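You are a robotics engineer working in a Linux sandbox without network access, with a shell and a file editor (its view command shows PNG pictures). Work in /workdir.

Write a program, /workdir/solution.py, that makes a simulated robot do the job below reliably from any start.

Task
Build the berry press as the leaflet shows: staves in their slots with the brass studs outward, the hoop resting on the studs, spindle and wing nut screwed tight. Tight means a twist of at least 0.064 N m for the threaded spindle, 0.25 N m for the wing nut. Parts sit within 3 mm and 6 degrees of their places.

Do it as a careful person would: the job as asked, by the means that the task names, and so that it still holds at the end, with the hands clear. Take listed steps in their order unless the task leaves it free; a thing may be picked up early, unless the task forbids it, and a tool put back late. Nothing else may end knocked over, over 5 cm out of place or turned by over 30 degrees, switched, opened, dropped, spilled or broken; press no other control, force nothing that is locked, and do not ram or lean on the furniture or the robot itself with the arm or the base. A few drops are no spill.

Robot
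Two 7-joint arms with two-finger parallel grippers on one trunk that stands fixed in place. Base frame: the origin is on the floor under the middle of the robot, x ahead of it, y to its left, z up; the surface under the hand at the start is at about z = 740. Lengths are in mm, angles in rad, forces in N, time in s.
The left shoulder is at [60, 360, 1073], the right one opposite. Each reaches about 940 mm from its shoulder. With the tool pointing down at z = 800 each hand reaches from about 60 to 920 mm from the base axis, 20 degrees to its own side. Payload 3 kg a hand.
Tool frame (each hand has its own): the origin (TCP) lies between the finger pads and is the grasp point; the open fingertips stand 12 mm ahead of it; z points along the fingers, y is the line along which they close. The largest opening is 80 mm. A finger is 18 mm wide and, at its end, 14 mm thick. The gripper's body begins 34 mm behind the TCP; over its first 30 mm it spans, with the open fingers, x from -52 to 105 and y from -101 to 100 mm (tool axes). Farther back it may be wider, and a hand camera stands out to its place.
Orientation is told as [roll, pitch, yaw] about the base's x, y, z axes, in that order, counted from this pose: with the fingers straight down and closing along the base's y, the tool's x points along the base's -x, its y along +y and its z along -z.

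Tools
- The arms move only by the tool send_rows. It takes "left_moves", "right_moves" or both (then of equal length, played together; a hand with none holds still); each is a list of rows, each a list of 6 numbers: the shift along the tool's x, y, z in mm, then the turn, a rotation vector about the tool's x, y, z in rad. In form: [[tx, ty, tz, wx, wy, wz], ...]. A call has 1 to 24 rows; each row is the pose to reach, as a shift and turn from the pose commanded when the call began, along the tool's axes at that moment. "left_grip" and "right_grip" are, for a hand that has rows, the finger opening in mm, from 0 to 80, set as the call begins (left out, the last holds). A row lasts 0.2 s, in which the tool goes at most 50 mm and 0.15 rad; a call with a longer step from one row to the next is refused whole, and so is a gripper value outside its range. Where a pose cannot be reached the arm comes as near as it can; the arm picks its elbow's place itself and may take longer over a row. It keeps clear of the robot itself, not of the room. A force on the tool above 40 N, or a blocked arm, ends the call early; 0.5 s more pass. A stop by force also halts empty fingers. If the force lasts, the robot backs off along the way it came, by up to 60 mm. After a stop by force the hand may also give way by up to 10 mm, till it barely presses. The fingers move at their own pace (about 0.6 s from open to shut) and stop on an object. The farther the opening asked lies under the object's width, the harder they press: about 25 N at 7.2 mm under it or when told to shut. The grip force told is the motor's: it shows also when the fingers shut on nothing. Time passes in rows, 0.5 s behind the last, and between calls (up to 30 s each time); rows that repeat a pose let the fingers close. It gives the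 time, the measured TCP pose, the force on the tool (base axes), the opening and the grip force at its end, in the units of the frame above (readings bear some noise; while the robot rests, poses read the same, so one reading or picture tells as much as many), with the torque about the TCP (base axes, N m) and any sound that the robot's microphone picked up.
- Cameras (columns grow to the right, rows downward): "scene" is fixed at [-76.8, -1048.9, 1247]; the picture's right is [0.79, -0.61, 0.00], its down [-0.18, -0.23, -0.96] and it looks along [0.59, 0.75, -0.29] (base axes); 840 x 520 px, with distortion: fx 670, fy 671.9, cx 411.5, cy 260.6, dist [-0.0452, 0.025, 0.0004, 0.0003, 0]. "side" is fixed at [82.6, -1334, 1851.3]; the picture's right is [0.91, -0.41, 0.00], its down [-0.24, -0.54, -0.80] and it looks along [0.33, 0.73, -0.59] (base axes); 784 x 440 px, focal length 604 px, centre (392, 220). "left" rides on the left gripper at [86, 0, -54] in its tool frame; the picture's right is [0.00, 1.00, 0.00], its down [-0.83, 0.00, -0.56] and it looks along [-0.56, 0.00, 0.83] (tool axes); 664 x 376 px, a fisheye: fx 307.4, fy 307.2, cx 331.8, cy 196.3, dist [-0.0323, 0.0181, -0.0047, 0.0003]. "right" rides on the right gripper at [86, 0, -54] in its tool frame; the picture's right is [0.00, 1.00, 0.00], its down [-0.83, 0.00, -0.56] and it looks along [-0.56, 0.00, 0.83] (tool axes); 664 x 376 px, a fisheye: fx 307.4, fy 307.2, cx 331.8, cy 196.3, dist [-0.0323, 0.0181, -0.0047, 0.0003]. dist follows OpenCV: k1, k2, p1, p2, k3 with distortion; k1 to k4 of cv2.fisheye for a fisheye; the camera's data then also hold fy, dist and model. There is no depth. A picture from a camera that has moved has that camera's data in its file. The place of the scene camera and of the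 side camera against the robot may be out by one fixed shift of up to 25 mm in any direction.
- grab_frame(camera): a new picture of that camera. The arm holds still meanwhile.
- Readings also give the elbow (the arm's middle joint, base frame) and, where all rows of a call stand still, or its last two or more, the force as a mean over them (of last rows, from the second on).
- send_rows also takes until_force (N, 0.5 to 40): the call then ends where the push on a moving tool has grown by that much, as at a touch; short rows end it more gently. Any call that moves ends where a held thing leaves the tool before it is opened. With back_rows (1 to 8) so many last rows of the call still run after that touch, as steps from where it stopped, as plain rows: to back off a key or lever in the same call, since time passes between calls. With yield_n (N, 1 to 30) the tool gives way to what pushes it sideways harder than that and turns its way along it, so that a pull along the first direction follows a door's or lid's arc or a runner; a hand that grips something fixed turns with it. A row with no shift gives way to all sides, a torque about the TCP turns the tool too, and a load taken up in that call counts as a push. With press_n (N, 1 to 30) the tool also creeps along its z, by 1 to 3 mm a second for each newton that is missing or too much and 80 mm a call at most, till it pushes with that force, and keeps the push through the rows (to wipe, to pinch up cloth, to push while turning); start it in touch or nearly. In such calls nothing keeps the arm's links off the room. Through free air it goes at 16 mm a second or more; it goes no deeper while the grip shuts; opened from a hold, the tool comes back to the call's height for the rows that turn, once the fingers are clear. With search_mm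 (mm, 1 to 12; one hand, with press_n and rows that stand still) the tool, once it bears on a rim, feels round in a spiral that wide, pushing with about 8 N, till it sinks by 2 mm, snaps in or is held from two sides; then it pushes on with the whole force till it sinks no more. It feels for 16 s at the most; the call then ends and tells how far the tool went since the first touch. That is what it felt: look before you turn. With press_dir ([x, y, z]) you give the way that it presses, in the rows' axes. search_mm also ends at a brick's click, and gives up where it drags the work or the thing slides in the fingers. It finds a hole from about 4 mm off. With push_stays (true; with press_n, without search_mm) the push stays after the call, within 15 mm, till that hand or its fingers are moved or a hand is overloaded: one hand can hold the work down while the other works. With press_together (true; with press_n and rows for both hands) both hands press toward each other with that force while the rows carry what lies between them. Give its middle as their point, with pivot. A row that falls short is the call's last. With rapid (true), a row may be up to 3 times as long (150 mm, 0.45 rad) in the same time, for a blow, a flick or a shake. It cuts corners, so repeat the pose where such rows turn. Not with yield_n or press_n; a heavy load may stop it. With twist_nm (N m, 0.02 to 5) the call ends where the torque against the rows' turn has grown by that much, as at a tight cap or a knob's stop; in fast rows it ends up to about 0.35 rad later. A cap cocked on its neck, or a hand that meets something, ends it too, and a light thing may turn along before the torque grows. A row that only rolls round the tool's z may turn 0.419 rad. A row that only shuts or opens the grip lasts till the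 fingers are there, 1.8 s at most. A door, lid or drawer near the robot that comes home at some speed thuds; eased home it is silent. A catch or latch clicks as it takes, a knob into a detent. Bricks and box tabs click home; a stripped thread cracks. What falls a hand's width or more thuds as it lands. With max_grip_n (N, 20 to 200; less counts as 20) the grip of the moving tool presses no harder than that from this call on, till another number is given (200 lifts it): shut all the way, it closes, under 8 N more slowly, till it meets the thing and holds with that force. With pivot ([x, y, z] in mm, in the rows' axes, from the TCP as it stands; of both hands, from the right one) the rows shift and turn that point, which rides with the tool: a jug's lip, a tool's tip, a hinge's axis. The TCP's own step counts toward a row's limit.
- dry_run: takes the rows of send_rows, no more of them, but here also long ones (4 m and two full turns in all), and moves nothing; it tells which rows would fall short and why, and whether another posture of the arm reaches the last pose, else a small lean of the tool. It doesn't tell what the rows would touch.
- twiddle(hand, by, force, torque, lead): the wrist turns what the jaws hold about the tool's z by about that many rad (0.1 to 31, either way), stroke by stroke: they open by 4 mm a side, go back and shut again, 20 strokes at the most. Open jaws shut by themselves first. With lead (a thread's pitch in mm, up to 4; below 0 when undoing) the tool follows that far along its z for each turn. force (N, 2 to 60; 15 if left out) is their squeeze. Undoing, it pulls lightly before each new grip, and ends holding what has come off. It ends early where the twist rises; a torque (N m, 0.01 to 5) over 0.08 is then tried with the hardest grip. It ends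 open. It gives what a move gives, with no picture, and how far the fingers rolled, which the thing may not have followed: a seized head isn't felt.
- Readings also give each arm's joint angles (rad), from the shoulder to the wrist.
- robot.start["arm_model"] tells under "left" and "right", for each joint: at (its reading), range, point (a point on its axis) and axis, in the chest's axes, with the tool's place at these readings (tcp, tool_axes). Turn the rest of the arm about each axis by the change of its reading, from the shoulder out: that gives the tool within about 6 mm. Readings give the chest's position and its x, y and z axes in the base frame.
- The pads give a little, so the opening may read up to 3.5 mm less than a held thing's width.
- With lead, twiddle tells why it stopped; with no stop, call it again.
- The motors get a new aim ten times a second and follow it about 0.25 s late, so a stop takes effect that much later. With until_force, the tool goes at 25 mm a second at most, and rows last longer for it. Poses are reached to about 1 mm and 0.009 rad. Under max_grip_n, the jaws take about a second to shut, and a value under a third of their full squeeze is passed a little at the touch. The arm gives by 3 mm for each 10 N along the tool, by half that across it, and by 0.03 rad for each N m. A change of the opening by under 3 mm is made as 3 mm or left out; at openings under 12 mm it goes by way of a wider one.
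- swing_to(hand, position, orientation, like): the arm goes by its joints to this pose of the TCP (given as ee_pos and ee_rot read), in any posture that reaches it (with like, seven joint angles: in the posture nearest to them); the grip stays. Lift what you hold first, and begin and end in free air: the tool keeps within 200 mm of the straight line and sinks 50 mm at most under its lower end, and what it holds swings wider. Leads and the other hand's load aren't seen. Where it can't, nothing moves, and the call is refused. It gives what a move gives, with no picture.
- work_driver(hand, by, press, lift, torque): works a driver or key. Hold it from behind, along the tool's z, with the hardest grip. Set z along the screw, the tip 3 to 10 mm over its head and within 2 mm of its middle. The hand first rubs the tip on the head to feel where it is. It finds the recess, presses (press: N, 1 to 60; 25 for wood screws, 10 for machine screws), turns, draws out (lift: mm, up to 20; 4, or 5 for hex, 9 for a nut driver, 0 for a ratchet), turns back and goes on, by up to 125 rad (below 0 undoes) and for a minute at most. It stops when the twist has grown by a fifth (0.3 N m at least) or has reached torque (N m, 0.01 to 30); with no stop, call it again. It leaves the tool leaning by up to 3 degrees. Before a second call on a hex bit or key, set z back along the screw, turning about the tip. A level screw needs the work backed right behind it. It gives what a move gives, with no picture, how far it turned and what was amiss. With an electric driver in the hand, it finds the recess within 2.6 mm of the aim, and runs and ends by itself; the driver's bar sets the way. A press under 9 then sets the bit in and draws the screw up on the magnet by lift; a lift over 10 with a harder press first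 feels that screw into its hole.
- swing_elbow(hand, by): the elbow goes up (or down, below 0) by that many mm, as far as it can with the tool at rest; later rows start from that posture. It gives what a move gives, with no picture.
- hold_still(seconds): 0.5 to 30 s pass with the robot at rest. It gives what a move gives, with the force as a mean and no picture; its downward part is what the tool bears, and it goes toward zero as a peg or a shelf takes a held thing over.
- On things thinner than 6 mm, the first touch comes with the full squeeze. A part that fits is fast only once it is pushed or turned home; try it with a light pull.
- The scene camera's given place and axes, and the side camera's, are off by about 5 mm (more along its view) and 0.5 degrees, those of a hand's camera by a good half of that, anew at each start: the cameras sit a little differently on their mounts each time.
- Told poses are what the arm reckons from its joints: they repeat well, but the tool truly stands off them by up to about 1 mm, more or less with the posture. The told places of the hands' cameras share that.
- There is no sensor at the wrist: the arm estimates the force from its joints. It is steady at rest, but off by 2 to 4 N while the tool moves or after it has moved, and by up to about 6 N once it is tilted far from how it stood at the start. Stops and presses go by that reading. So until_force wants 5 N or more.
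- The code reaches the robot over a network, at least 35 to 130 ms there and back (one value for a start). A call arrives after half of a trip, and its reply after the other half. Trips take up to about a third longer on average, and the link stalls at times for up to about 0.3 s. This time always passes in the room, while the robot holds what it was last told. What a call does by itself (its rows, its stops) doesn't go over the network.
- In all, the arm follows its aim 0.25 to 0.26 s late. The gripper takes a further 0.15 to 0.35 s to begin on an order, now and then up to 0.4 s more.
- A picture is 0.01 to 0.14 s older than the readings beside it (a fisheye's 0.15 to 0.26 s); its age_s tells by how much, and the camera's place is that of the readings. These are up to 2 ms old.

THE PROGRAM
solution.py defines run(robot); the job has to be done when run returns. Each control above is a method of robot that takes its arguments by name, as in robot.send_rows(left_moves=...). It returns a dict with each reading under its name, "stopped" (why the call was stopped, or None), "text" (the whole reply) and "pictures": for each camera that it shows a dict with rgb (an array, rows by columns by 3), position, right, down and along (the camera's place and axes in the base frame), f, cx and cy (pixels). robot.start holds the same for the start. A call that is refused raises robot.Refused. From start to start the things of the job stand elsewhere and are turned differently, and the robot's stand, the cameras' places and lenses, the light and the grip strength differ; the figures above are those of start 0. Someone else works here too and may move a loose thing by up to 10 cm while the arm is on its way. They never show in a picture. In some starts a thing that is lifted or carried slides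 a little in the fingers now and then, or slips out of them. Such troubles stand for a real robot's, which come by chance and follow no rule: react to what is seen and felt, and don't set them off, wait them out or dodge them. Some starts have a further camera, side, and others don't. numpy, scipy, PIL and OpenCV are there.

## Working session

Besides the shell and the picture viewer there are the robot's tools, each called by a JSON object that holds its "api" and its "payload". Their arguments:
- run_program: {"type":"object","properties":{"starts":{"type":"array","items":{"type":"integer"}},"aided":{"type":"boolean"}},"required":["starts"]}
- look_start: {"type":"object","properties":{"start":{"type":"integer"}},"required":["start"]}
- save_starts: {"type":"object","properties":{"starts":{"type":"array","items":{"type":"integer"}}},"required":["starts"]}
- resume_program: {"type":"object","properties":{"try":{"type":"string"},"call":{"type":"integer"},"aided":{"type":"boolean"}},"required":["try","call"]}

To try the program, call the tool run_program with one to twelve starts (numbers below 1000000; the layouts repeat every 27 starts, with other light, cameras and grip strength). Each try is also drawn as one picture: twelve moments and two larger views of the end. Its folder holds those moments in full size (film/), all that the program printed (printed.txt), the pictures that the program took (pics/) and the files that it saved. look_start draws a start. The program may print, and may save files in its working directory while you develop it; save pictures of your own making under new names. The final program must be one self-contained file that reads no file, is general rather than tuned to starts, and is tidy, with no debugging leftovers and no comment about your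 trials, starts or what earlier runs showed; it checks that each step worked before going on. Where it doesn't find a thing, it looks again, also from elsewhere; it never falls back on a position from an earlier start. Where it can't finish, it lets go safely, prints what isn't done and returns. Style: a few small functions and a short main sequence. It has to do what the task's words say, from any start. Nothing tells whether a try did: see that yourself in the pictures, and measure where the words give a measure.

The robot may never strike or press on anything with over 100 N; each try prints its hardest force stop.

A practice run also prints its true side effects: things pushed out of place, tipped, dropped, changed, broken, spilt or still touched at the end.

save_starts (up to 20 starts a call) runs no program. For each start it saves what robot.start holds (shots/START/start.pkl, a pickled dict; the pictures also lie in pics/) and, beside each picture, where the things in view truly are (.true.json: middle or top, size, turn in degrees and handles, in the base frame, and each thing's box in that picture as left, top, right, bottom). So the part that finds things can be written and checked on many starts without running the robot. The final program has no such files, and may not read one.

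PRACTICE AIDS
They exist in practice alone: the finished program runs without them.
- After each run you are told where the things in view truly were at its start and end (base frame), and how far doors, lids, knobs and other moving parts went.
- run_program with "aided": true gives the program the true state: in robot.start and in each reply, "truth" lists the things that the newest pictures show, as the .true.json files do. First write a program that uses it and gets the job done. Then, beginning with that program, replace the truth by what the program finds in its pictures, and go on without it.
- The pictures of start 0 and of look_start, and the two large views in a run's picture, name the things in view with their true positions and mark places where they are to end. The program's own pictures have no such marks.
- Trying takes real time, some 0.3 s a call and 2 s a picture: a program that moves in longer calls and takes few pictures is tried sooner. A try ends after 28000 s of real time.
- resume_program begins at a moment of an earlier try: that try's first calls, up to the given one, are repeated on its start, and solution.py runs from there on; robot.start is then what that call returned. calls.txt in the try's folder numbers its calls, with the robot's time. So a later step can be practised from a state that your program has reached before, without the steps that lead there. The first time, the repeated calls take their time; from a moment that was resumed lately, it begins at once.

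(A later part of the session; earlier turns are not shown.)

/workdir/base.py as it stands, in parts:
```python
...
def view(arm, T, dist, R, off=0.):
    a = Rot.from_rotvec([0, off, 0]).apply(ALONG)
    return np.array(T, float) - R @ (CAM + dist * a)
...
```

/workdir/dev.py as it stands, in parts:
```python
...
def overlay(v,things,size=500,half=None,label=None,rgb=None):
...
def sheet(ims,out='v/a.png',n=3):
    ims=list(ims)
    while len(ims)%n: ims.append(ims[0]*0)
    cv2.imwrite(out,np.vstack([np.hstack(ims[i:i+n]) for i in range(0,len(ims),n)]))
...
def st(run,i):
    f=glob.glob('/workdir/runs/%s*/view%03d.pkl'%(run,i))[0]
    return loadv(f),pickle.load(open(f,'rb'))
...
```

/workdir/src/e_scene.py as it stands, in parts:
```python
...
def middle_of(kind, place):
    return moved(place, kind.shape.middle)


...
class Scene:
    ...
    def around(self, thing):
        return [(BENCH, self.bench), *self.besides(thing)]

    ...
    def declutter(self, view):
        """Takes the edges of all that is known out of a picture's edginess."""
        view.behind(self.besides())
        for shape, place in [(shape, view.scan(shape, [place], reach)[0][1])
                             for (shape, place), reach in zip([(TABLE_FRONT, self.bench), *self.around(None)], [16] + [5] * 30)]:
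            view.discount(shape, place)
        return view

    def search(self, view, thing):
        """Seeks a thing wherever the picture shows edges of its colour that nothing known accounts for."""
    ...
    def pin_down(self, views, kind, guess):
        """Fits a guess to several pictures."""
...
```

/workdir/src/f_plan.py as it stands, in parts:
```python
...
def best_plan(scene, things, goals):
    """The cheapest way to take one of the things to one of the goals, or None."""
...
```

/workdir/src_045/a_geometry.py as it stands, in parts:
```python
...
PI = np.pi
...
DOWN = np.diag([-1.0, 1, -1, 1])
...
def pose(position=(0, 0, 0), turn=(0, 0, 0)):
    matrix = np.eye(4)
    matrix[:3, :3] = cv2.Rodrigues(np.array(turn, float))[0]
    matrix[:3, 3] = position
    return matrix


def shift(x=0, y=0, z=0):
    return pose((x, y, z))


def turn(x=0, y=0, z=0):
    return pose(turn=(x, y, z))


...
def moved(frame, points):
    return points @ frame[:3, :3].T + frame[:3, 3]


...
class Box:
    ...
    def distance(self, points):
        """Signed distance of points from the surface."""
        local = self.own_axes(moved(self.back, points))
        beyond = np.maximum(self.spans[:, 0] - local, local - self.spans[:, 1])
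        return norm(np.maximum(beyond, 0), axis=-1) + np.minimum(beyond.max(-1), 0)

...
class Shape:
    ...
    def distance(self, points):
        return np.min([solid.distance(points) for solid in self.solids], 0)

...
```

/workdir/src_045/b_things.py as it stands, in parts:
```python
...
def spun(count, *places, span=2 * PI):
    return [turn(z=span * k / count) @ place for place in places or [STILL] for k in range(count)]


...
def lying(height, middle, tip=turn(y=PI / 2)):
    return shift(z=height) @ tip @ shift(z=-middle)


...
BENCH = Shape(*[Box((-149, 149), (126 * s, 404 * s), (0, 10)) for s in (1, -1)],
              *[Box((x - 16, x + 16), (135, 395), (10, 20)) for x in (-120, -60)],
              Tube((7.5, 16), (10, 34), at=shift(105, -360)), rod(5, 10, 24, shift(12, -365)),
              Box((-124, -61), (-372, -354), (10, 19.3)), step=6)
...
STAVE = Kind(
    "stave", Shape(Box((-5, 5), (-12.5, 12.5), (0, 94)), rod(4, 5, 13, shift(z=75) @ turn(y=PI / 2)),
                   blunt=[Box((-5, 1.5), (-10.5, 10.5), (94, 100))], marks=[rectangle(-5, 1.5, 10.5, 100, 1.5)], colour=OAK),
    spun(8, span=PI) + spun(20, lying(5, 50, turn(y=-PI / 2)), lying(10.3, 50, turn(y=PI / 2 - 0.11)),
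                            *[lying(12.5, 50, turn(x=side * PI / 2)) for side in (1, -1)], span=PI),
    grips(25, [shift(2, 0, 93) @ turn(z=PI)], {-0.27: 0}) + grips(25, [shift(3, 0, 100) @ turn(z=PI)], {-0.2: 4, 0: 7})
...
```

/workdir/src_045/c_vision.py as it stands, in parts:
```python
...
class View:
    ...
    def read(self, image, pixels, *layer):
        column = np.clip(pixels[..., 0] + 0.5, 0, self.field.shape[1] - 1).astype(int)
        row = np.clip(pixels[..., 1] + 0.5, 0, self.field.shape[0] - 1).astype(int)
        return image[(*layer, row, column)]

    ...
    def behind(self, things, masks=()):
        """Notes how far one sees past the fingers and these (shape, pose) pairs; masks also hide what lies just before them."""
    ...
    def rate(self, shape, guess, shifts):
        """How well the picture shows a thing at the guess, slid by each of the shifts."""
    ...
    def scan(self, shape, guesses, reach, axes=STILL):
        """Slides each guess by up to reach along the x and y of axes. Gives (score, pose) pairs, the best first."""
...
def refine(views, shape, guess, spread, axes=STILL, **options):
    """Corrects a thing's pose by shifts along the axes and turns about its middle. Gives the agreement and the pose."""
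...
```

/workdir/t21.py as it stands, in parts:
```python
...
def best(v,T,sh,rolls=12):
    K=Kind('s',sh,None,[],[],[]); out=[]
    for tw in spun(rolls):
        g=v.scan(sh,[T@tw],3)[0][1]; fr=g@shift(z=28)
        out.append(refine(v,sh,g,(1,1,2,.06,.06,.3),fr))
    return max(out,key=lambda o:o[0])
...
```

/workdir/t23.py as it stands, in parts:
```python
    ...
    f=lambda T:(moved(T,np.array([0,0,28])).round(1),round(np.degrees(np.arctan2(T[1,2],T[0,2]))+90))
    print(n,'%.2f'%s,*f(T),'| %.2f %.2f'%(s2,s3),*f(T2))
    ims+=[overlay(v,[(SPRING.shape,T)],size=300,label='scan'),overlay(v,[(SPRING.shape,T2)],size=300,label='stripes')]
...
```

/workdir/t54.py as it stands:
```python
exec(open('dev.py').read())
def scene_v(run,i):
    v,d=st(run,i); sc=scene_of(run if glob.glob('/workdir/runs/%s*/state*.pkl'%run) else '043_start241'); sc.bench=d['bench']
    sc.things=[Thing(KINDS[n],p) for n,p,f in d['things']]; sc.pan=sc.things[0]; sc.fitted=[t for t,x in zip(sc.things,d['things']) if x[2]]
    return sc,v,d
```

View /workdir/v/a.png

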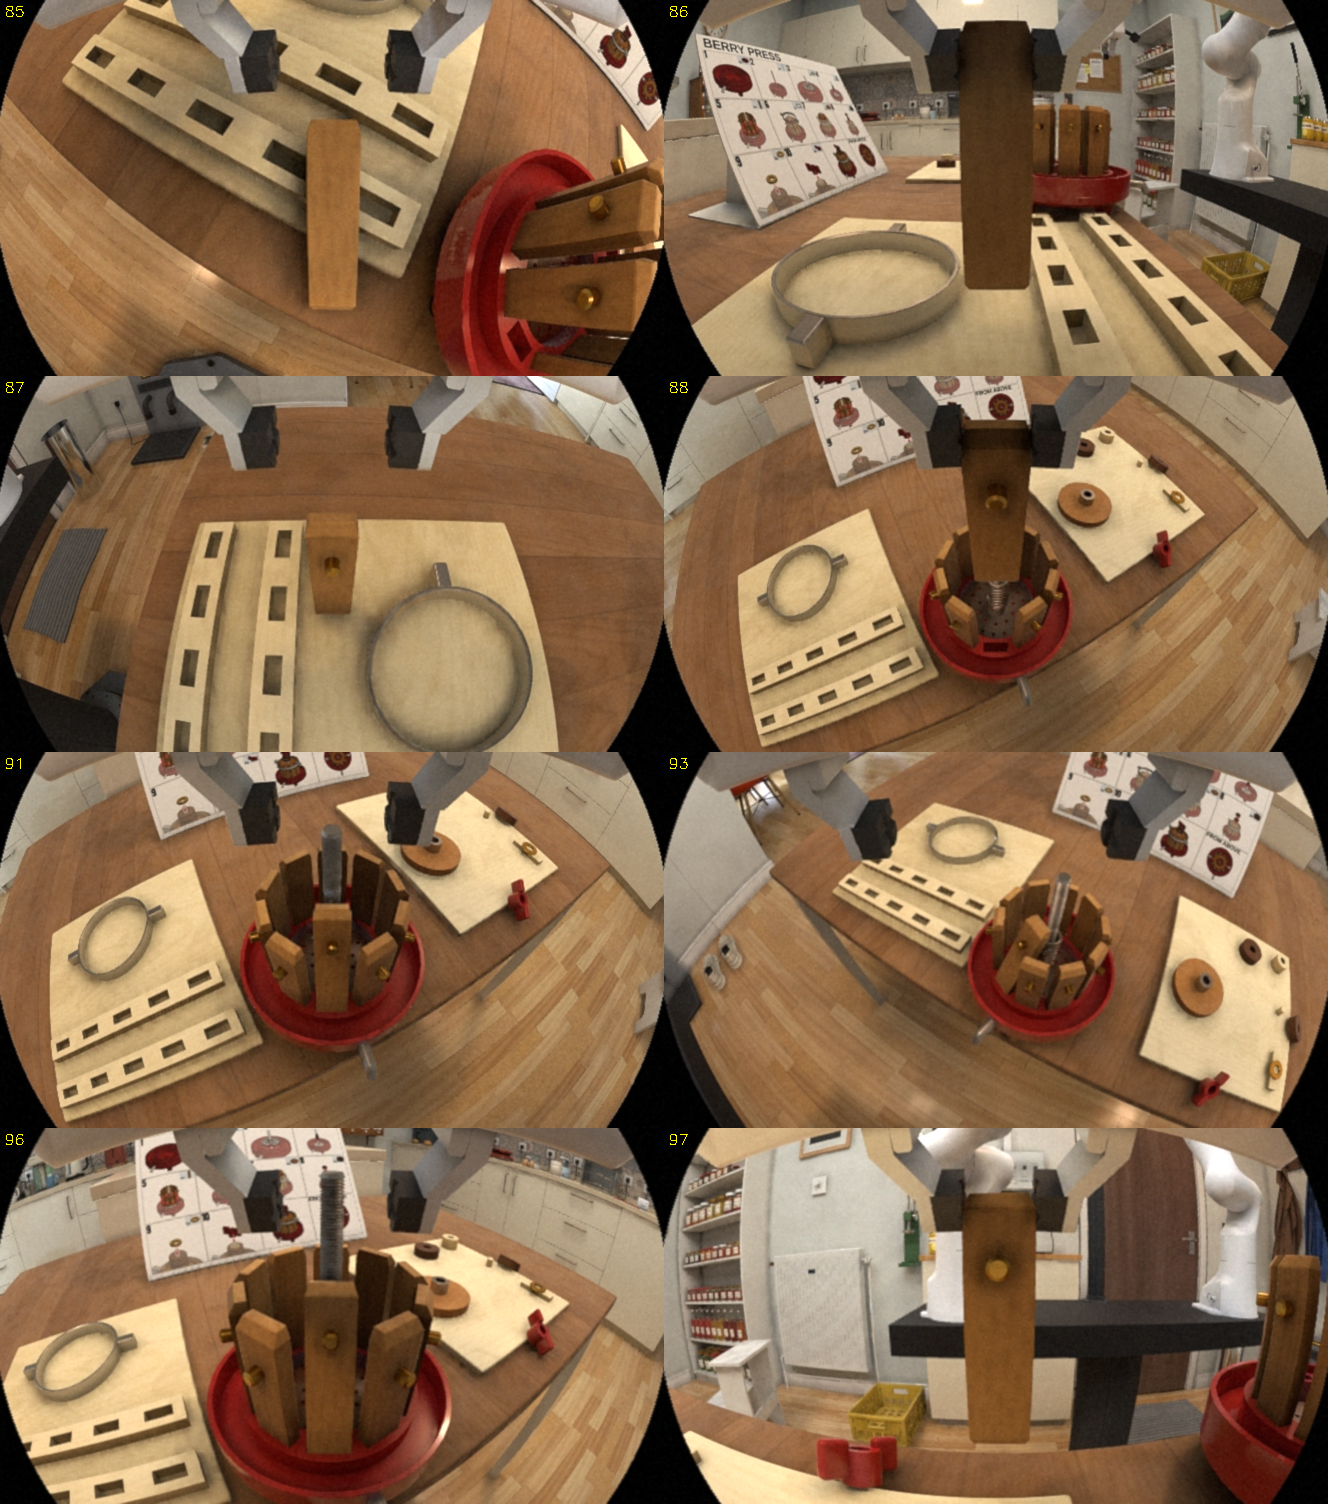

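```bash
cd /workdir && awk -F'[][ ]' '$2>=466 && $2<=541' runs/047_start275/log.txt | sed -E 's/ +/ /g' | cut -c1-170; grep "passed its" -B12 -A8 runs/047_start278/log.txt | sed -E 's/ +/ /g' | cut -c1-330
```

```text
[466 896s] took, opening 24.3 off [-0.7 0. -1.3 0. -0. 0. ]
[470 904s] hold v86 0.67/0.55/0.70 d [ 0.8 -0.2 -0.8] [ 0.1 0.3 -0.1]
[473 909s] ! send l F touch [711.3, 220.9, 836.9] [-0.3, -1.7, 0.8] 24.3 
[475 911s] SET DOWN [712.1 214. 747.7 0. 0. -88.8]
[475 911s] plan stave left cost 13.7 at [711. 214. 750.] lean 0.01>0.00 wound 2.6>1.1
[480 920s] follow v87 stave True 0.68 [711. 213.8 750.6] tilt 0 d [ 0.3 -0.4 0.2 0. 0. -0.2]
[483 925s] took, opening 23.9 off [ 0.5 0. -0.4 0. -0.5 0. ]
[487 932s] hold v88 0.72/0.53/0.72 d [ 0.2 0.1 -0.1] [-0. -0.2 0. ]
[491 943s] hold v89 0.75/0.59/0.69 d [-0.7 -0.1 -0.1] [ 0. -0.6 0.1]
[491 943s] lowest 18.2 of 18.2
[495 949s] steer miss [ 0.18 0. -0.3 ] rot [ 0.2 0.1 -0.2]
[498 951s] hold v90 0.69/0.57/0.68 d [0.5 0. 0.2] [ 0. 0.4 -0. ]
[498 951s] lowered True height 18.9
[502 956s] OTHER WAY ROUND v91 0.35>0.55
[505 960s] OTHER WAY ROUND v92 0.25>0.27
[505 960s] INSPECT v92 False 0.81/0.25
[520 988s] CONFIRM v93 stave True 0.31 0.57 [587. -58. 837.] axis [ 0.35 -0.18 0.92] from [576. -48. 843.]
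[520 988s] plan stave NONE
[520 988s] STOPOVERS 1 [ 601.9 -268.3 747.7 0. 0. 1.2] cpu 3
[520 988s] plan stave right cost 19.6 at [573. -51. 790.] lean 0.40>0.80 wound -2.3>2.0
[524 1023s] follow v96 stave True 0.66 [574.2 -47.6 789.5] tilt 24 d [ 0.5 -3.1 -0.3 -0.7 -1.5 2.7]
[527 1028s] took, opening 24.3 off [ 0.2 -0. -0.5 0. 0.3 0. ]
[532 1039s] hold v97 0.52/0.57/0.74 d [-4.2 -0. 4.1] [ 0.3 -5.7 -0.1]
[535 1044s] ! send r F touch [604.4, -268.1, 849.7] [1.2, 1.8, -0.6] 24.3 
[537 1046s] ! send r [636.2, -267.2, 887.5] [1.7, 2.9, -1.5] 39.1 {'heard': 'thud, thud'} 
[537 1046s] SET DOWN [ 601.9 -268.3 747.7 0. 0. 1.2]
[537 1046s] plan stave right cost 8.0 at [ 603. -269. 750.] lean 0.20>0.20 wound 2.0>-2.1
[538 1047s] ! send r [637.0, -267.6, 925.8] [2.1, 0.2, -0.2] 39.1 {'heard': 'thud'} 
[541 1050s] follow v98 stave False 0.37 [ 603.3 -268.7 750.5] tilt 0 d [ 0. 0. 0. -0. -0. -0.]
[408 806s] follow v76 stave True 0.70 [711.8 119.9 750.9] tilt 0 d [ 1.7 -0.5 0.9 0. 0. 0.2]
[411 811s] took, opening 24.1 off [ 0.3 0. -0.8 0. 0.1 0. ]
[415 816s] hold v77 0.62/0.49/0.62 d [-0. -0.5 -0.2] [ 0.4 -0.2 -0.1]
[419 825s] hold v78 0.57/0.45/0.57 d [-1. -0.2 -0.1] [ 0.2 -0.7 0. ]
[419 825s] lowest 12.9 of 18.2
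[421 829s] steer miss [-0.21 0.11 -0.17] rot [-0. -0. 0.2]
[424 832s] hold v79 0.57/0.40/0.57 d [0.4 0.1 0.2] [-0. 0.4 0. ]
[424 832s] lowered True height 12.7
[428 837s] INSPECT v80 True 0.76/0.71
[428 837s] === hoop (cpu 118 wall 1630)
[428 837s] plan hoop left cost 6.1 at [833. 112. 750.] lean 0.25>0.25 wound -0.6>-0.3
[432 843s] follow v81 hoop True 0.49/0.49 [834.3 111.8 750.3] tilt 0 d [ 1.3 -0.5 0.7 0. 0. -0.4]
[435 849s] ! send l F passed its limit at 40 N (the readings are from after the stop) [838.7, 186.3, 764.3] [-0.5, 0.1, 2.9] 26.3 stopped in row 1 (left hand): the force on the tool passed its limit at 40 N (the readings are from after the stop); the commanded pose is now the measured one
[437 850s] plan hoop left cost 11.3 at [834. 112. 750.] lean 0.25>0.25 wound -0.6>-0.3
[440 853s] follow v82 hoop True 0.47/0.51 [834.1 112. 750.2] tilt 0 d [-0.1 0.2 -0.1 0. 0. 0.2]
[443 858s] took, opening 11.9 off [ 0. 0. 0.2 0. -0.1 0. ]
[447 863s] hold v83 0.63/0.39/0.42 d [ 0.2 0.1 -0.4] [0.1 0.4 0. ]
[451 870s] hold v84 0.64/0.36/0.35 d [-0. 0. -0.] [-0. -0. 0.3]
[451 870s] lowest 0.0 of 21.0
[457 879s] steer miss [-0.66 -0.29 0.19] rot [ 0. -0.1 0.2]
[459 882s] lowered True height 0.3
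```

```bash
cd /workdir && cat > t91.py <<'EOF'
import glob,re
n=0;bad=0
for f in sorted(glob.glob('runs/04[0-9]_*/log.txt')):
    L=open(f).read().split('\n'); part=None
    for i,l in enumerate(L):
        if '===' in l: part=l.split('=== ')[1].split(' (')[0]
        if 'SET DOWN' in l and part=='stave':
            p=[float(x) for x in re.search(r'SET DOWN \[(.*?)\]',l)[1].split()]
            if abs(p[3])+abs(p[4])>5: continue
            pre=L[max(0,i-6):i]; hold=[x for x in pre if ' hold ' in x]
            plan=[x for x in L[max(0,i-25):i] if 'plan stave' in x and 'lean' in x]
            thud=any('thud' in x for x in L[i-2:i+3])
            fol=next((x for x in L[i:] if 'follow' in x and 'stave' in x and (m:=re.search(r'\[ ?([-\d. ]+)\] tilt',x)) and abs(float(m[1].split()[0])-p[0])+abs(float(m[1].split()[1])-p[1])<15),None)
            ok=fol and ' True' in fol; n+=1; bad+=not ok
            print(f[5:17],p[:2],p[5],'OK ' if ok else 'BAD' if fol else '???','thud' if thud else '',re.search(r'lean \S+',plan[-1])[0] if plan else '',re.sub(r' +',' ',hold[-1].split('hold')[1]) if hold else '')
print(n,bad)
EOF
python3 t91.py
```

```text
040_start218 [720.2, 317.0] 91.2 OK   lean 0.56>1.00  v85 0.55/0.64/0.56 d [ 1.7 0.5 -0.9] [-0.2 1.3 0.2]
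040_start218 [722.7, 197.0] -148.8 OK   lean 0.03>0.35  v92 0.72/0.69/0.61 d [ 1.2 1.1 -0.5] [-0.5 0.9 0.4]
040_start226 [694.0, 408.6] -93.2 BAD  lean 0.42>1.00  v102 0.67/0.57/0.68 d [ 0. -0.4 -0.6] [ 0.2 0.5 -0.3]
040_start233 [633.7, 403.5] -151.9 OK   lean 0.32>0.00  v84 0.40/0.36/0.35 d [-0.3 1.1 -0.2] [-0.5 0.1 0. ]
040_start236 [683.4, 63.6] -59.5 OK   lean 0.27>0.27  v34 0.65/0.66/0.66 d [-1. 0.3 0.4] [-0. -0.7 0.1]
040_start236 [721.0, 343.9] -119.5 OK   lean 0.33>0.00  v90 0.68/0.62/0.31 d [ 0.2 1. -0.4] [-0.5 0.2 0.2]
043_start217 [709.9, 130.6] 179.5 OK   lean 0.04>0.35  v79 0.64/0.59/0.66 d [0.5 0.5 0.4] [-0.2 0.4 0.1]
043_start222 [739.9, 190.4] -151.7 OK   lean 0.03>0.35  v93 0.73/0.68/0.63 d [ 0.8 1.6 -0.8] [-0.8 0.3 0.5]
043_start223 [698.3, 389.0] -120.7 BAD  lean 0.21>0.35  v92 0.71/0.63/0.64 d [-0.2 1.6 -0.4] [-0.8 -0.1 0.4]
043_start223 [736.8, 268.5] 179.3 OK   lean 0.20>0.00  v98 0.62/0.57/0.37 d [-0. 2.3 -0.2] [-1.3 -0. 0.3]
043_start241 [599.4, 336.5] 119.5 OK   lean 0.77>0.80  v100 0.58/0.51/0.67 d [ 0.7 0.1 -0.9] [0. 0.1 0. ]
044_start252 [602.7, -135.6] 90.4 ???    v88 0.68/0.63/0.70 d [-0.1 0.1 -0.4] [-0. -0.2 0. ]
044_start252 [720.5, 145.3] 0.4 OK     v106 0.63/0.46/0.64 d [-1.5 -0.3 -0.8] [ 0.3 -1.4 -0. ]
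044_start252 [683.3, -215.0] 120.4 ???    v122 0.52/0.48/0.69 d [-1.3 -0.2 -4.5] [ 0.2 -0.4 -0.1]
044_start252 [720.5, 145.3] 0.4 OK     v138 0.64/0.53/0.64 d [ 0.2 -0.2 -0.1] [ 0.2 0.2 -0. ]
044_start252 [682.7, -135.0] -29.6 ???    v161 0.69/0.55/0.69 d [0.3 0. 0.1] [ 0.1 0.2 -0.1]
044_start255 [719.7, 130.2] -180.0 OK   lean 0.27>0.27  v37 0.65/0.50/0.65 d [-1.5 -0.6 0.6] [ 0.5 -1.2 -0.1]
044_start260 [634.3, 404.3] -91.8 OK   lean 0.65>0.80  v96 0.68/0.57/0.74 d [ 0.3 0.6 -1. ] [-0.2 0. 0.2]
045_start217 [706.2, -269.1] -90.5 OK   lean 0.57>1.00  v88 0.57/0.44/0.56 d [ 0.3 0.5 -0.7] [-0.2 0.6 0.2]
045_start218 [637.8, 435.3] -88.8 BAD  lean 0.48>1.20  v88 0.59/0.55/0.62 d [-0.2 0.5 0.6] [ 0. -0.3 0.2]
045_start218 [719.5, 357.0] 91.2 OK   lean 0.64>1.20  v114 0.66/0.65/0.59 d [ 1. 1.2 -0.8] [-0.3 1.1 0.5]
045_start218 [719.5, 357.0] -88.8 OK   lean 0.22>1.24  v126 0.33/0.36/0.76 d [-6.5 0.1 -1. ] [ 0. -4.7 0.1]
045_start218 [719.5, 357.0] -88.8 OK   lean 0.46>1.00  v134 0.64/0.54/0.77 d [ 0.4 0.8 -1.2] [-0.2 0.7 0.4]
045_start250 [609.8, -209.8] -0.7 OK   lean 0.00>0.00  v90 0.78/0.78/0.77 d [-0.2 -0.1 0.4] [ 0.1 0. -0. ]
045_start250 [609.8, -209.8] -0.7 OK   lean 0.00>0.00  v104 0.58/0.62/0.62 d [-0.1 0.2 0.1] [-0.1 0. -0. ]
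045_start250 [609.8, -209.8] -0.7 OK   lean 0.20>0.20  v111 0.68/0.65/0.69 d [-0.4 0. 0.2] [-0. -0.2 -0. ]
045_start250 [609.8, -209.8] -0.7 OK   lean 0.20>0.20  v118 0.66/0.44/0.48 d [0.2 0.1 0.1] [-0.1 0.2 0. ]
045_start250 [609.8, -209.8] -0.7 OK   lean 0.20>0.20  v125 0.71/0.54/0.71 d [0.5 0. 0. ] [-0. 0.4 -0. ]
045_start250 [609.8, -209.8] -0.7 ???  lean 0.20>0.20  v132 0.65/0.49/0.67 d [0.4 0.1 0.1] [-0.1 0.4 0. ]
045_start251 [648.5, -343.4] -3.2 OK   lean 0.20>0.20  v82 0.72/0.54/0.72 d [0.9 0. 0.2] [-0. 0.8 -0.1]
045_start251 [606.3, -381.1] -3.2 ???  lean 0.20>0.20  v89 0.73/0.56/0.72 d [ 0.8 0.1 -0.2] [-0.1 0.6 0. ]
045_start251 [648.5, -343.4] -3.2 OK   lean 0.19>0.20  v96 0.76/0.54/0.76 d [ 0.4 -0.1 0.2] [ 0.1 0.5 -0. ]
045_start251 [648.5, -343.4] -3.2 OK   lean 0.20>0.20  v103 0.74/0.56/0.74 d [ 0.5 -0.1 0.1] [ 0.1 0.3 -0.1]
045_start251 [648.5, -343.4] -3.2 OK   lean 0.20>0.20  v110 0.76/0.57/0.75 d [ 0. -0. 0.2] [ 0. 0.1 -0. ]
045_start251 [648.5, -343.4] -3.2 OK   lean 0.20>0.20  v117 0.76/0.54/0.76 d [ 0.9 -0.1 0.2] [ 0. 0.8 -0.1]
045_start251 [648.5, -343.4] -3.2 ???  lean 0.20>0.20  v124 0.72/0.53/0.72 d [ 1. -0.1 0.2] [ 0. 0.8 -0. ]
045_start252 [683.6, -215.4] -179.6 OK   lean 0.62>0.70  v47 0.57/0.69/0.73 d [-2.5 -0.1 4.1] [-0.2 0.7 0.1]
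045_start252 [683.6, -215.4] 0.4 OK   lean 0.76>0.80  v66 0.57/0.75/0.59 d [ 1.9 0.8 -0.2] [-0.2 0.1 0.3]
045_start252 [721.0, 144.9] -179.6 OK   lean 0.76>1.00  v116 0.59/0.47/0.53 d [ 0.3 1.7 -1. ] [-0.5 0.5 0.9]
045_start252 [603.0, -136.0] -119.6 OK   lean 0.74>0.80  v151 0.62/0.53/0.58 d [-0.4 0.7 1.3] [-0.2 -0.3 0.2]
045_start252 [720.2, 264.9] 120.4 OK   lean 1.10>0.45  v164 0.55/0.45/0.64 d [ 0.6 0.2 -0.8] [-0. -0.4 -0. ]
045_start253 [693.2, 408.0] 86.8 OK   lean 0.37>1.20  v89 0.67/0.58/0.57 d [ 0.7 -0.3 -1.9] [ 0.1 1. -0.2]
045_start254 [717.9, -256.9] -121.0 OK   lean 1.04>0.45  v87 0.54/0.56/0.61 d [ 1. 0.5 -1.4] [-0.2 0.4 0.1]
045_start254 [717.9, -256.9] -61.0 BAD  lean 0.57>1.00  v126 0.42/0.40/0.45 d [-0. -0.9 -0.2] [ 0.4 -0.1 -0.5]
045_start254 [717.9, -256.9] 149.0 OK   lean 0.87>0.70  v132 0.65/0.60/0.67 d [ 0.7 -1.4 -0.8] [ 0.8 0.5 -0.7]
045_start254 [724.3, 103.0] 149.0 OK   lean 0.55>1.00  v139 0.66/0.60/0.65 d [ 0.4 0.9 -0.9] [-0.2 0.4 0.3]
045_start254 [600.1, -134.8] -121.0 BAD  lean 0.37>1.20  v152 0.19/0.24/0.51 d [-33.5 0.4 40.9] [ -0. -34. 0.1]
045_start255 [719.7, 130.1] -180.0 OK   lean 0.27>0.27  v38 0.65/0.62/0.66 d [-0.9 0.7 0.4] [-0.3 -1. 0.1]
045_start255 [639.8, -189.9] 120.0 OK   lean 0.47>1.00  v92 0.72/0.61/0.72 d [ 0. 0.4 -0.6] [-0.1 0.1 0.2]
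045_start257 [677.3, -337.9] -150.2 ???  lean 0.37>1.20 
045_start257 [719.2, 141.9] 89.8 OK   lean 0.57>1.00  v100 0.61/0.49/0.62 d [ 0.3 -0.2 -0.7] [ 0. 0.7 -0.1]
045_start257 [677.1, -377.9] -120.2 OK   lean 0.73>0.80  v107 0.64/0.44/0.66 d [ 0.1 -0.1 -3. ] [ 0.1 -0.2 -0.2]
045_start257 [637.8, -217.7] -120.2 OK   lean 0.45>0.45  v120 0.57/0.42/0.51 d [-0.2 -1.8 -0.1] [ 1. -0.2 -0.5]
045_start257 [637.8, -217.7] -0.2 OK   lean 0.20>0.20  v126 0.73/0.55/0.73 d [-0.7 -0. -0.6] [ 0. -0.7 -0. ]
045_start257 [637.8, -217.7] -0.2 OK   lean 0.21>0.20  v133 0.74/0.63/0.74 d [-1.6 -0.1 0.2] [ 0.1 -1.2 0. ]
045_start257 [637.8, -217.7] -0.2 OK   lean 0.21>0.20  v140 0.73/0.53/0.72 d [-1.2 -0.1 0.1] [ 0.1 -1.1 -0. ]
045_start257 [637.8, -217.7] -0.2 OK   lean 0.20>0.20  v147 0.74/0.54/0.73 d [-1.4 -0.1 0.2] [ 0. -1. -0.]
045_start257 [637.8, -217.7] -0.2 OK   lean 0.20>0.20  v154 0.72/0.62/0.72 d [-0.9 -0.1 0.2] [ 0.1 -0.7 0. ]
045_start257 [637.8, -217.7] -0.2 ???  lean 0.20>0.20  v161 0.72/0.53/0.72 d [-2.1 -0.1 0.2] [ 0. -1.7 -0. ]
045_start261 [627.0, -152.5] 88.5 OK   lean 0.40>1.20  v56 0.69/0.62/0.60 d [ 0.3 0.3 -1.2] [-0. -0.4 0. ]
045_start261 [627.0, -152.5] 88.5 OK     v88 0.67/0.68/0.67 d [ 1. -0.3 -0.1] [ 0.2 0.5 -0.1]
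045_start261 [627.0, -152.5] 88.5 OK     v105 0.66/0.66/0.65 d [ 0.9 -0.1 -0.2] [ 0. 0.5 -0. ]
045_start261 [627.0, -152.5] 88.5 OK     v121 0.65/0.57/0.64 d [ 1.7 -0.1 -0.2] [ 0.1 1.1 -0.1]
045_start261 [627.0, -152.5] 88.5 OK     v137 0.63/0.50/0.68 d [ 2.4 -0.3 -1.5] [ 0.2 1.9 -0.1]
045_start261 [627.0, -152.5] 88.5 ???    v153 0.70/0.70/0.70 d [ 1.2 -0.2 -0.2] [ 0.1 0.5 -0. ]
047_start262 [712.3, 357.1] -149.0 OK   lean 0.31>0.00  v90 0.65/0.62/0.66 d [-0.2 0.4 -0.4] [-0.2 0.1 0.2]
047_start271 [710.6, 130.1] 179.4 OK   lean 0.27>0.27  v75 0.67/0.67/0.52 d [-1.2 0.8 0.6] [-0.3 -1.2 0.1]
047_start275 [712.1, 214.0] -88.8 OK   lean 0.38>0.80  v86 0.67/0.55/0.70 d [ 0.8 -0.2 -0.8] [ 0.1 0.3 -0.1]
047_start275 [601.9, -268.3] 1.2 BAD thud lean 0.40>0.80  v97 0.52/0.57/0.74 d [-4.2 -0. 4.1] [ 0.3 -5.7 -0.1]
69 15
```

```bash
cd /workdir && cat > t92.py <<'EOF'
from t54 import *
run='047_start262'
for i,frm in ((92,(611,301,800)),(113,(640,230,755))):
    sc,v,d=scene_v(run,i); th=[t for t in sc.things if t.kind is STAVE and t.place is None][0]
    views=[sc.declutter(st(run,j)[0]) for j in (i,i+1,i+2)]
    x,y,_=frm; kind=STAVE
    spots=[shift(x+dx,y+dy,sc.bench[2,3]+22) for dx in (-60,0,60) for dy in (-60,0,60)]
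    t0=time.time()
    found=[(*view.behind([]).scan(kind.shape,[spot@rest for rest in kind.rests],30)[0],view) for view in views for spot in spots]
    print(i,'%.0fs'%(time.time()-t0))
    for s,g,vw in sorted(found,key=lambda e:-e[0])[:14]: print('  %.2f'%s,views.index(vw),np.round(middle_of(kind,g)),np.round(g[:3,2],2),np.round(g[:3,0],2))
    views=[vw.behind(sc.around(th)) for vw in views]
    for tw in spun(2):
      for r in (lying(10.3,50,turn(y=PI/2-0.11)),lying(5,50,turn(y=-PI/2))):
        g=shift(638,234,750)@turn(z=PI/2)@tw@r
        s=sc.pin_down(views,kind,g); print('  true?',round(s.score,2),round(s.agreement,2),np.round(middle_of(kind,s.place)),np.round(s.place[:3,2],2),np.round(s.place[:3,0],2))
        if s.agreement>.6: best=s
sheet([overlay(vw,[(STAVE.shape,best.place)],size=440,half=80) for vw in views])
th.place=best.place
print(best_plan(sc,[th],[th.place]))
pickle.dump((run,113,[(x.kind.name,x.place,x in sc.fitted) for x in sc.things],sc.things.index(th)),open('/tmp/case262.pkl','wb'))
EOF
python3 t92.py
```

```text
92 18s
  0.44 1 [631. 244. 775.] [0. 1. 0.] [1. 0. 0.]
  0.41 0 [641. 241. 768.] [-0.16  0.98  0.11] [-0.02  0.11 -0.99]
  0.41 2 [546. 349. 768.] [0.   0.99 0.11] [ 0.    0.11 -0.99]
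  0.39 2 [641. 236. 768.] [-0.16  0.98  0.11] [-0.02  0.11 -0.99]
  0.39 2 [546. 326. 771.] [-0. -1.  0.] [0. 0. 1.]
  0.38 1 [546. 364. 768.] [0.   0.99 0.11] [ 0.    0.11 -0.99]
  0.38 0 [641. 241. 768.] [-0.16  0.98  0.11] [-0.02  0.11 -0.99]
  0.38 2 [546. 266. 771.] [-0. -1.  0.] [0. 0. 1.]
  0.37 0 [546. 357. 768.] [0.   0.99 0.11] [ 0.    0.11 -0.99]
  0.36 2 [641. 236. 768.] [-0.16  0.98  0.11] [-0.02  0.11 -0.99]
  0.34 1 [641. 244. 768.] [-0.16  0.98  0.11] [-0.02  0.11 -0.99]
  0.31 0 [546. 295. 768.] [0.   0.99 0.11] [ 0.    0.11 -0.99]
  0.26 1 [549. 301. 771.] [-0. -1.  0.] [0. 0. 1.]
  0.25 0 [548. 234. 768.] [0.   0.99 0.11] [ 0.    0.11 -0.99]
  true? 0.08 0.41 [640. 235. 757.] [-0.   1.   0.1] [ 0.09  0.1  -0.99]
  true? 0.14 0.58 [638. 234. 771.] [ 0.02 -1.    0.  ] [0. 0. 1.]
  true? 0.15 0.62 [636. 233. 766.] [-0.05 -0.99  0.11] [-0.01 -0.11 -0.99]
  true? 0.17 0.58 [634. 237. 766.] [ 0.08  0.98 -0.18] [0.04 0.17 0.98]
113 19s
  0.44 2 [550. 219. 768.] [0.   0.99 0.11] [ 0.    0.11 -0.99]
  0.41 2 [550. 279. 768.] [0.   0.99 0.11] [ 0.    0.11 -0.99]
  0.41 1 [550. 295. 768.] [0.   0.99 0.11] [ 0.    0.11 -0.99]
  0.39 2 [642. 235. 768.] [-0.16  0.98  0.11] [-0.02  0.11 -0.99]
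  0.39 2 [550. 161. 768.] [0.   0.99 0.11] [ 0.    0.11 -0.99]
  0.39 0 [550. 288. 768.] [0.   0.99 0.11] [ 0.    0.11 -0.99]
  0.37 1 [642. 238. 768.] [-0.16  0.98  0.11] [-0.02  0.11 -0.99]
  0.36 0 [640. 240. 768.] [-0.16  0.98  0.11] [-0.02  0.11 -0.99]
  0.30 1 [550. 235. 768.] [0.   0.99 0.11] [ 0.    0.11 -0.99]
  0.30 0 [550. 228. 768.] [0.   0.99 0.11] [ 0.    0.11 -0.99]
  0.29 2 [640. 260. 768.] [-0.16  0.98  0.11] [-0.02  0.11 -0.99]
  0.26 2 [614. 198. 812.] [0. 0. 1.] [1. 0. 0.]
  0.25 1 [640. 268. 768.] [-0.16  0.98  0.11] [-0.02  0.11 -0.99]
  0.25 0 [640. 260. 768.] [-0.16  0.98  0.11] [-0.02  0.11 -0.99]
  true? 0.1 0.32 [640. 234. 757.] [0.02 0.99 0.11] [ 0.    0.11 -0.99]
  true? 0.12 0.5 [635. 234. 766.] [ 0.   -1.    0.06] [0.01 0.06 1.  ]
  true? 0.11 0.53 [636. 233. 766.] [-0.01 -0.99  0.11] [-0.   -0.11 -0.99]
  true? 0.1 0.55 [636. 235. 764.] [ 0.    1.   -0.06] [-0.02  0.06  1.  ]
Plan(cost=np.float64(13.316376924787114), hand=<t54.Hand object at 0x7f4e8a3425d0>, thing=<t54.Thing object at 0x7f4e87f536b0>, grip=Grip(tool=array([[-0.697,  0.   ,  0.717, -8.5  ],
       [-0.   , -1.   ,  0.   , -0.   ],
       [ 0.717,  0.   ,  0.697, 12.   ],
       [ 0.   ,  0.   ,  0.   ,  1.   ]]), width=25, cost=11), goal=array([[ -0.005,   0.999,  -0.048, 638.177],
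       [ -0.11 ,  -0.048,  -0.993, 283.146],
       [ -0.994,  -0.   ,   0.11 , 764.275],
       [  0.   ,   0.   ,   0.   ,   1.   ]]))
```

View /workdir/v/a.png

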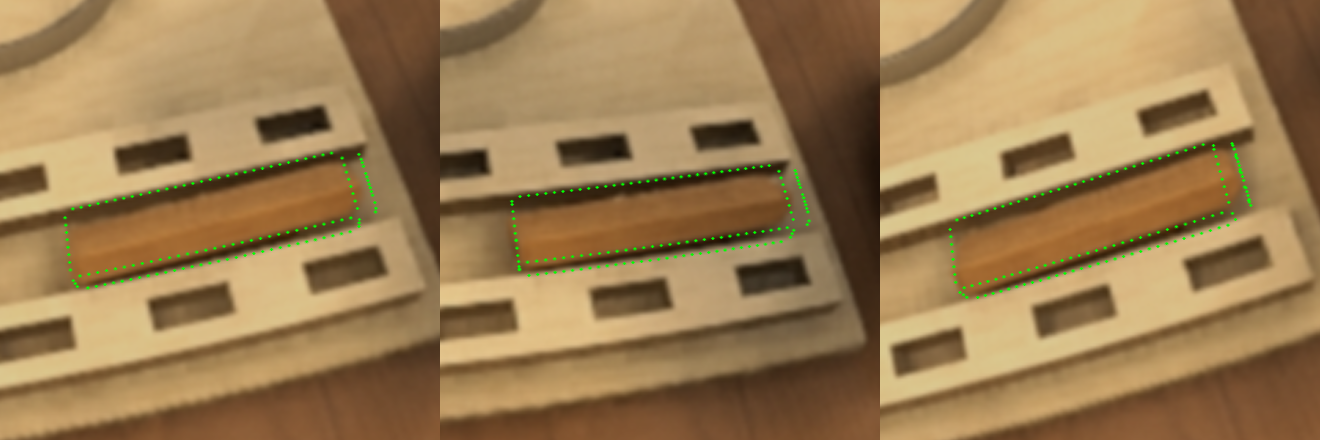

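```bash
cd /workdir && cat > t93.py <<'EOF'
from t54 import *
run='047_start262'; ims=[]
for i in (92,113):
    sc,v,d=scene_v(run,i); th=[t for t in sc.things if t.kind is STAVE and t.place is None][0]
    views=[sc.declutter(st(run,j)[0]).behind(sc.around(th)) for j in (i,i+1,i+2)]; kind=STAVE
    raw=[st(run,j)[0].behind(sc.around(th)) for j in (i,i+1,i+2)]
    res=[]
    for roll in around(24):
      for tw in spun(2):
       for dx in (-3,0,3):
        g=shift(638+dx,234,760)@tw@turn(x=PI/2)@turn(z=roll)@pose(-kind.shape.middle)
        a,p=refine(views,kind.shape,g,(4,4,4,.1,.1,.1)); res.append((a,p))
    res.sort(key=lambda e:-e[0])
    for a,p in res[:5]: print(i,'%.2f'%a,'%.2f %.2f'%tuple(np.mean([w.rate(kind.shape,p,np.zeros((1,3))) for w in vs]) for vs in (views,raw)),np.round(middle_of(kind,p)),np.round(p[:3,2],2),np.round(p[:3,0],2),'gap %.1f'%BENCH.distance(moved(inv(sc.bench)@p,kind.shape.points)).min())
    ims+=[overlay(vw,[(STAVE.shape,res[0][1])],size=440,half=70) for vw in views]
sheet(ims)
th.place=res[0][1]; p=best_plan(sc,[th],[th.place]); print(p and (p.cost,p.grip.width,p.grip.cost))
pickle.dump((run,113,[(x.kind.name,x.place,x in sc.fitted) for x in sc.things],sc.things.index(th)),open('/tmp/case262.pkl','wb'))
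EOF
python3 t93.py
```

```text
92 0.77 0.31 0.49 [640. 234. 760.] [ 0.05 -1.   -0.  ] [ 0.99  0.05 -0.13] gap -2.7
92 0.77 0.30 0.49 [640. 234. 760.] [ 0.06 -1.   -0.01] [ 0.99  0.06 -0.14] gap -2.5
92 0.77 0.31 0.49 [641. 234. 759.] [ 0.04 -1.    0.02] [ 0.99  0.04 -0.13] gap -4.4
92 0.77 0.30 0.65 [640. 233. 755.] [ 0.02 -1.    0.05] [-0.63 -0.05 -0.78] gap -5.0
92 0.77 0.30 0.66 [638. 234. 757.] [ 0.03 -1.    0.03] [-0.63 -0.04 -0.77] gap -2.4
113 0.73 0.20 0.62 [640. 234. 763.] [ 0.08 -0.99 -0.07] [-0.87 -0.04 -0.49] gap -1.5
113 0.72 0.37 0.60 [641. 234. 758.] [ 0.04 -1.    0.02] [-0.89 -0.04 -0.45] gap -4.3
113 0.72 0.34 0.56 [642. 234. 757.] [-0.05  1.   -0.01] [-0.89 -0.05 -0.45] gap -5.0
113 0.71 0.27 0.57 [638. 235. 766.] [ 0.12 -0.98 -0.15] [-0.37  0.09 -0.92] gap 2.6
113 0.71 0.21 0.32 [632. 234. 756.] [ 0.07 -1.   -0.04] [ 0.98  0.08 -0.2 ] gap -5.0
None
```

View /workdir/v/a.png

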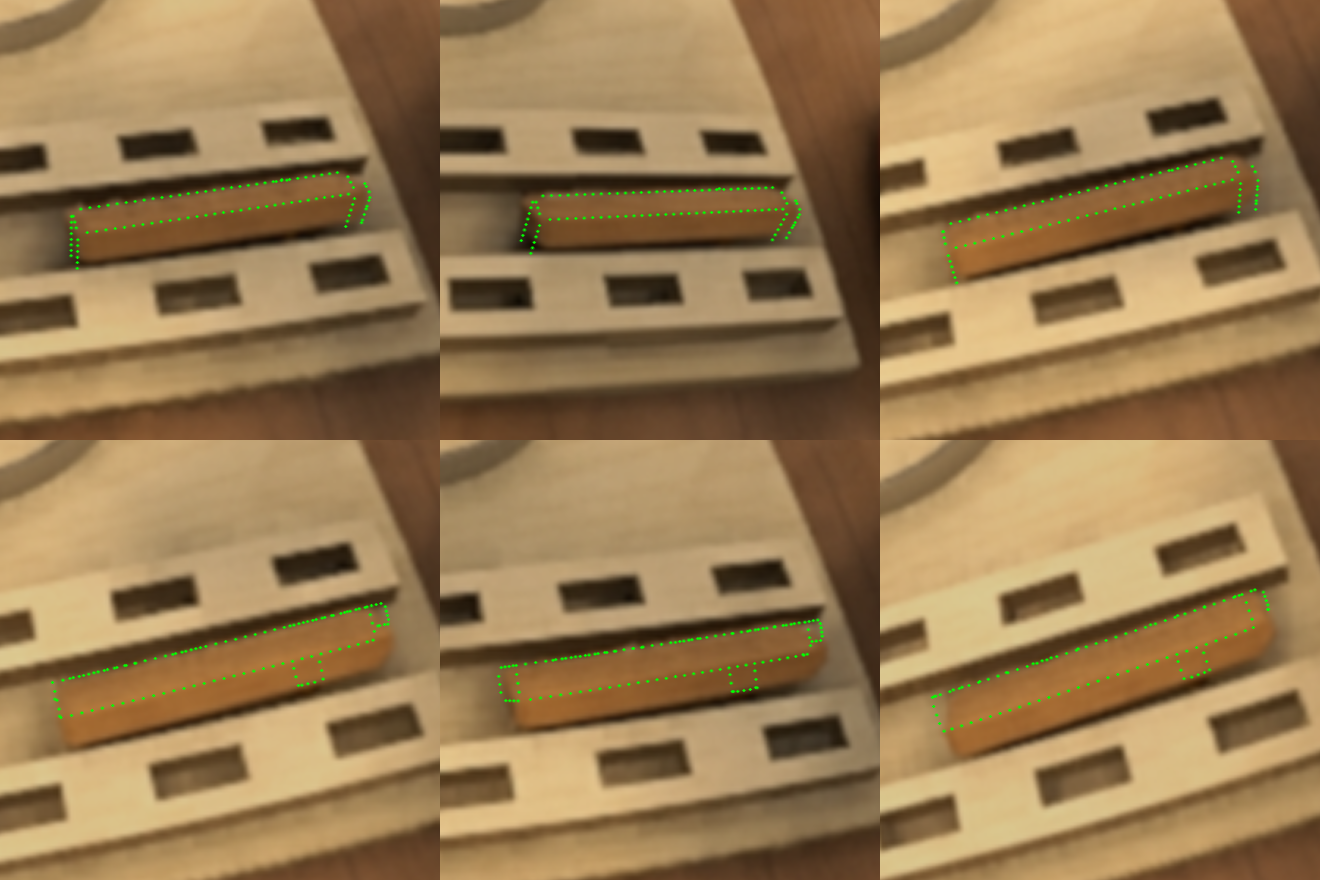

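```bash
cd /workdir && cat > t94.py <<'EOF'
import glob,re
for f in sorted(glob.glob('runs/03[3-9]_*/log.txt')+glob.glob('runs/04*/log.txt')):
    L=open(f).read().split('\n'); part=None
    for i,l in enumerate(L):
        if '===' in l: part=l.split('=== ')[1].split(' (')[0]
        if 'left the tool' in l and not any('FORCED' in x for x in L[i-2:i]):
            took=next(x for x in L[i::-1] if 'took' in x); plan=next(x for x in L[i::-1] if 'plan' in x and 'cost' in x)
            t=lambda s:int(re.search(r' (\d+)s\]',s)[1]); c=lambda s:int(re.search(r'\[(\d+)',s)[1])
            conf=next((x for x in L[i:i+9] if 'CONFIRM' in x or 'INSPECT' in x),'')
            print(f[5:17],part[:6],'at',re.search(r'at (\[.*?\])',plan)[1],'lost',re.search(r'tool (\[.*?\])',l)[1],'|',re.sub(' +',' ',conf.split(']',1)[-1].split('from')[0])[:75])
EOF
python3 t94.py | sed 's/\. / /g' | cut -c1-170; cat force.py
```

```text
034_start114 hoop at [824 255 749.] lost [807.2, 304.9, 960.4] | 
034_start121 pressu at [ 716 -132  750.] lost [713.9, -132.3, 938.1] | 
034_start121 wing n at [ 576 -311  752.] lost [559.6, -305.2, 881.8] | 
034_start134 spindl at [ 861 -513  748.] lost [863.6, -511.6, 1013.0] | 
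035_start135 stave at [609 311 749.] lost [604.4, 312.5, 1003.8] | 
035_start135 wing n at [ 574 -329  750.] lost [574.0, -328.9, 917.4] | 
035_start146 spindl at [ 844 -418  750.] lost [669.7, -103.7, 1018.2] | 
035_start151 spring at [ 919 -304  752.] lost [918.1, -302.8, 1021.0] | 
035_start151 stave at [622 160 751.] lost [616.7, 161.3, 973.0] | 
import random
_rnd = random.Random(); _left = [3]; _CHANCE = {}
_go = Scene.go
def _forced(sc, hand, target, grip=None):
    load = hand.load
    if load and load.thing.kind is not PAN and _left[0] and norm((hand.tool @ load.hold - load.origin)[:3, 3]) < 8 and _rnd.random() < _CHANCE.get(load.thing.kind.name, 0):
        _left[0] -= 1; sc.park(sc.hands[hand is sc.hands[0]])
        if load.thing.kind is not STAVE: _CHANCE[load.thing.kind.name] *= .3
        up, across, _ = sc.route(hand, hand.aim, target, load)
        hand.move(shift(z=_rnd.uniform(30, max(40, up[2, 3] - hand.aim[2, 3] - 30))) @ hand.aim)
        _p('  FORCED DROP', load.thing.kind.name, np.round((hand.tool @ load.hold - load.origin)[:3, 3]))
        hand.set_fingers(80); hand.set_fingers(0)
        return 'the held thing left the tool'
    return _go(sc, hand, target, grip)
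Scene.go = _forced
_run = run
def run(robot):
    _rnd.seed(int(robot.start['left_ee_pos'][0] * 10))
    if _rnd.random() < _SHARE:
        _p('MODE A'); _left[0] = 7; _CHANCE.update({k: .75 for k in _KINDS}); STEPS[:] = [s for s in STEPS if s[0] not in (STAVE, HOOP)]
        globals()['screw'] = (lambda old: lambda sc, t, turning, seat: t.kind is NUT or old(sc, t, turning, seat))(screw)
    else:
        _p('MODE B'); _CHANCE.update({'stave': .35, 'hoop': 1}); STEPS[:] = [s for s in STEPS if s[0] in (SPINDLE, STAVE, HOOP)]
        globals()['fit_part'] = (lambda old: lambda sc, ts, seat: (_left.__setitem__(0, 1 if ts[0].kind is HOOP else _left[0]), old(sc, ts, seat))[1])(fit_part)
    _run(robot)
_SHARE = .55Traceback (most recent call last):
  File "/workdir/t94.py", line 10, in <module>
    print(f[5:17],part[:6],'at',re.search(r'at (\[.*?\])',plan)[1],'lost',re.search(r'tool (\[.*?\])',l)[1],'|',re.sub(' +',' ',conf.split(']',1)[-1].split('from')[0])[:75])
                  ~~~~^^^^
TypeError: 'NoneType' object is not subscriptable
```

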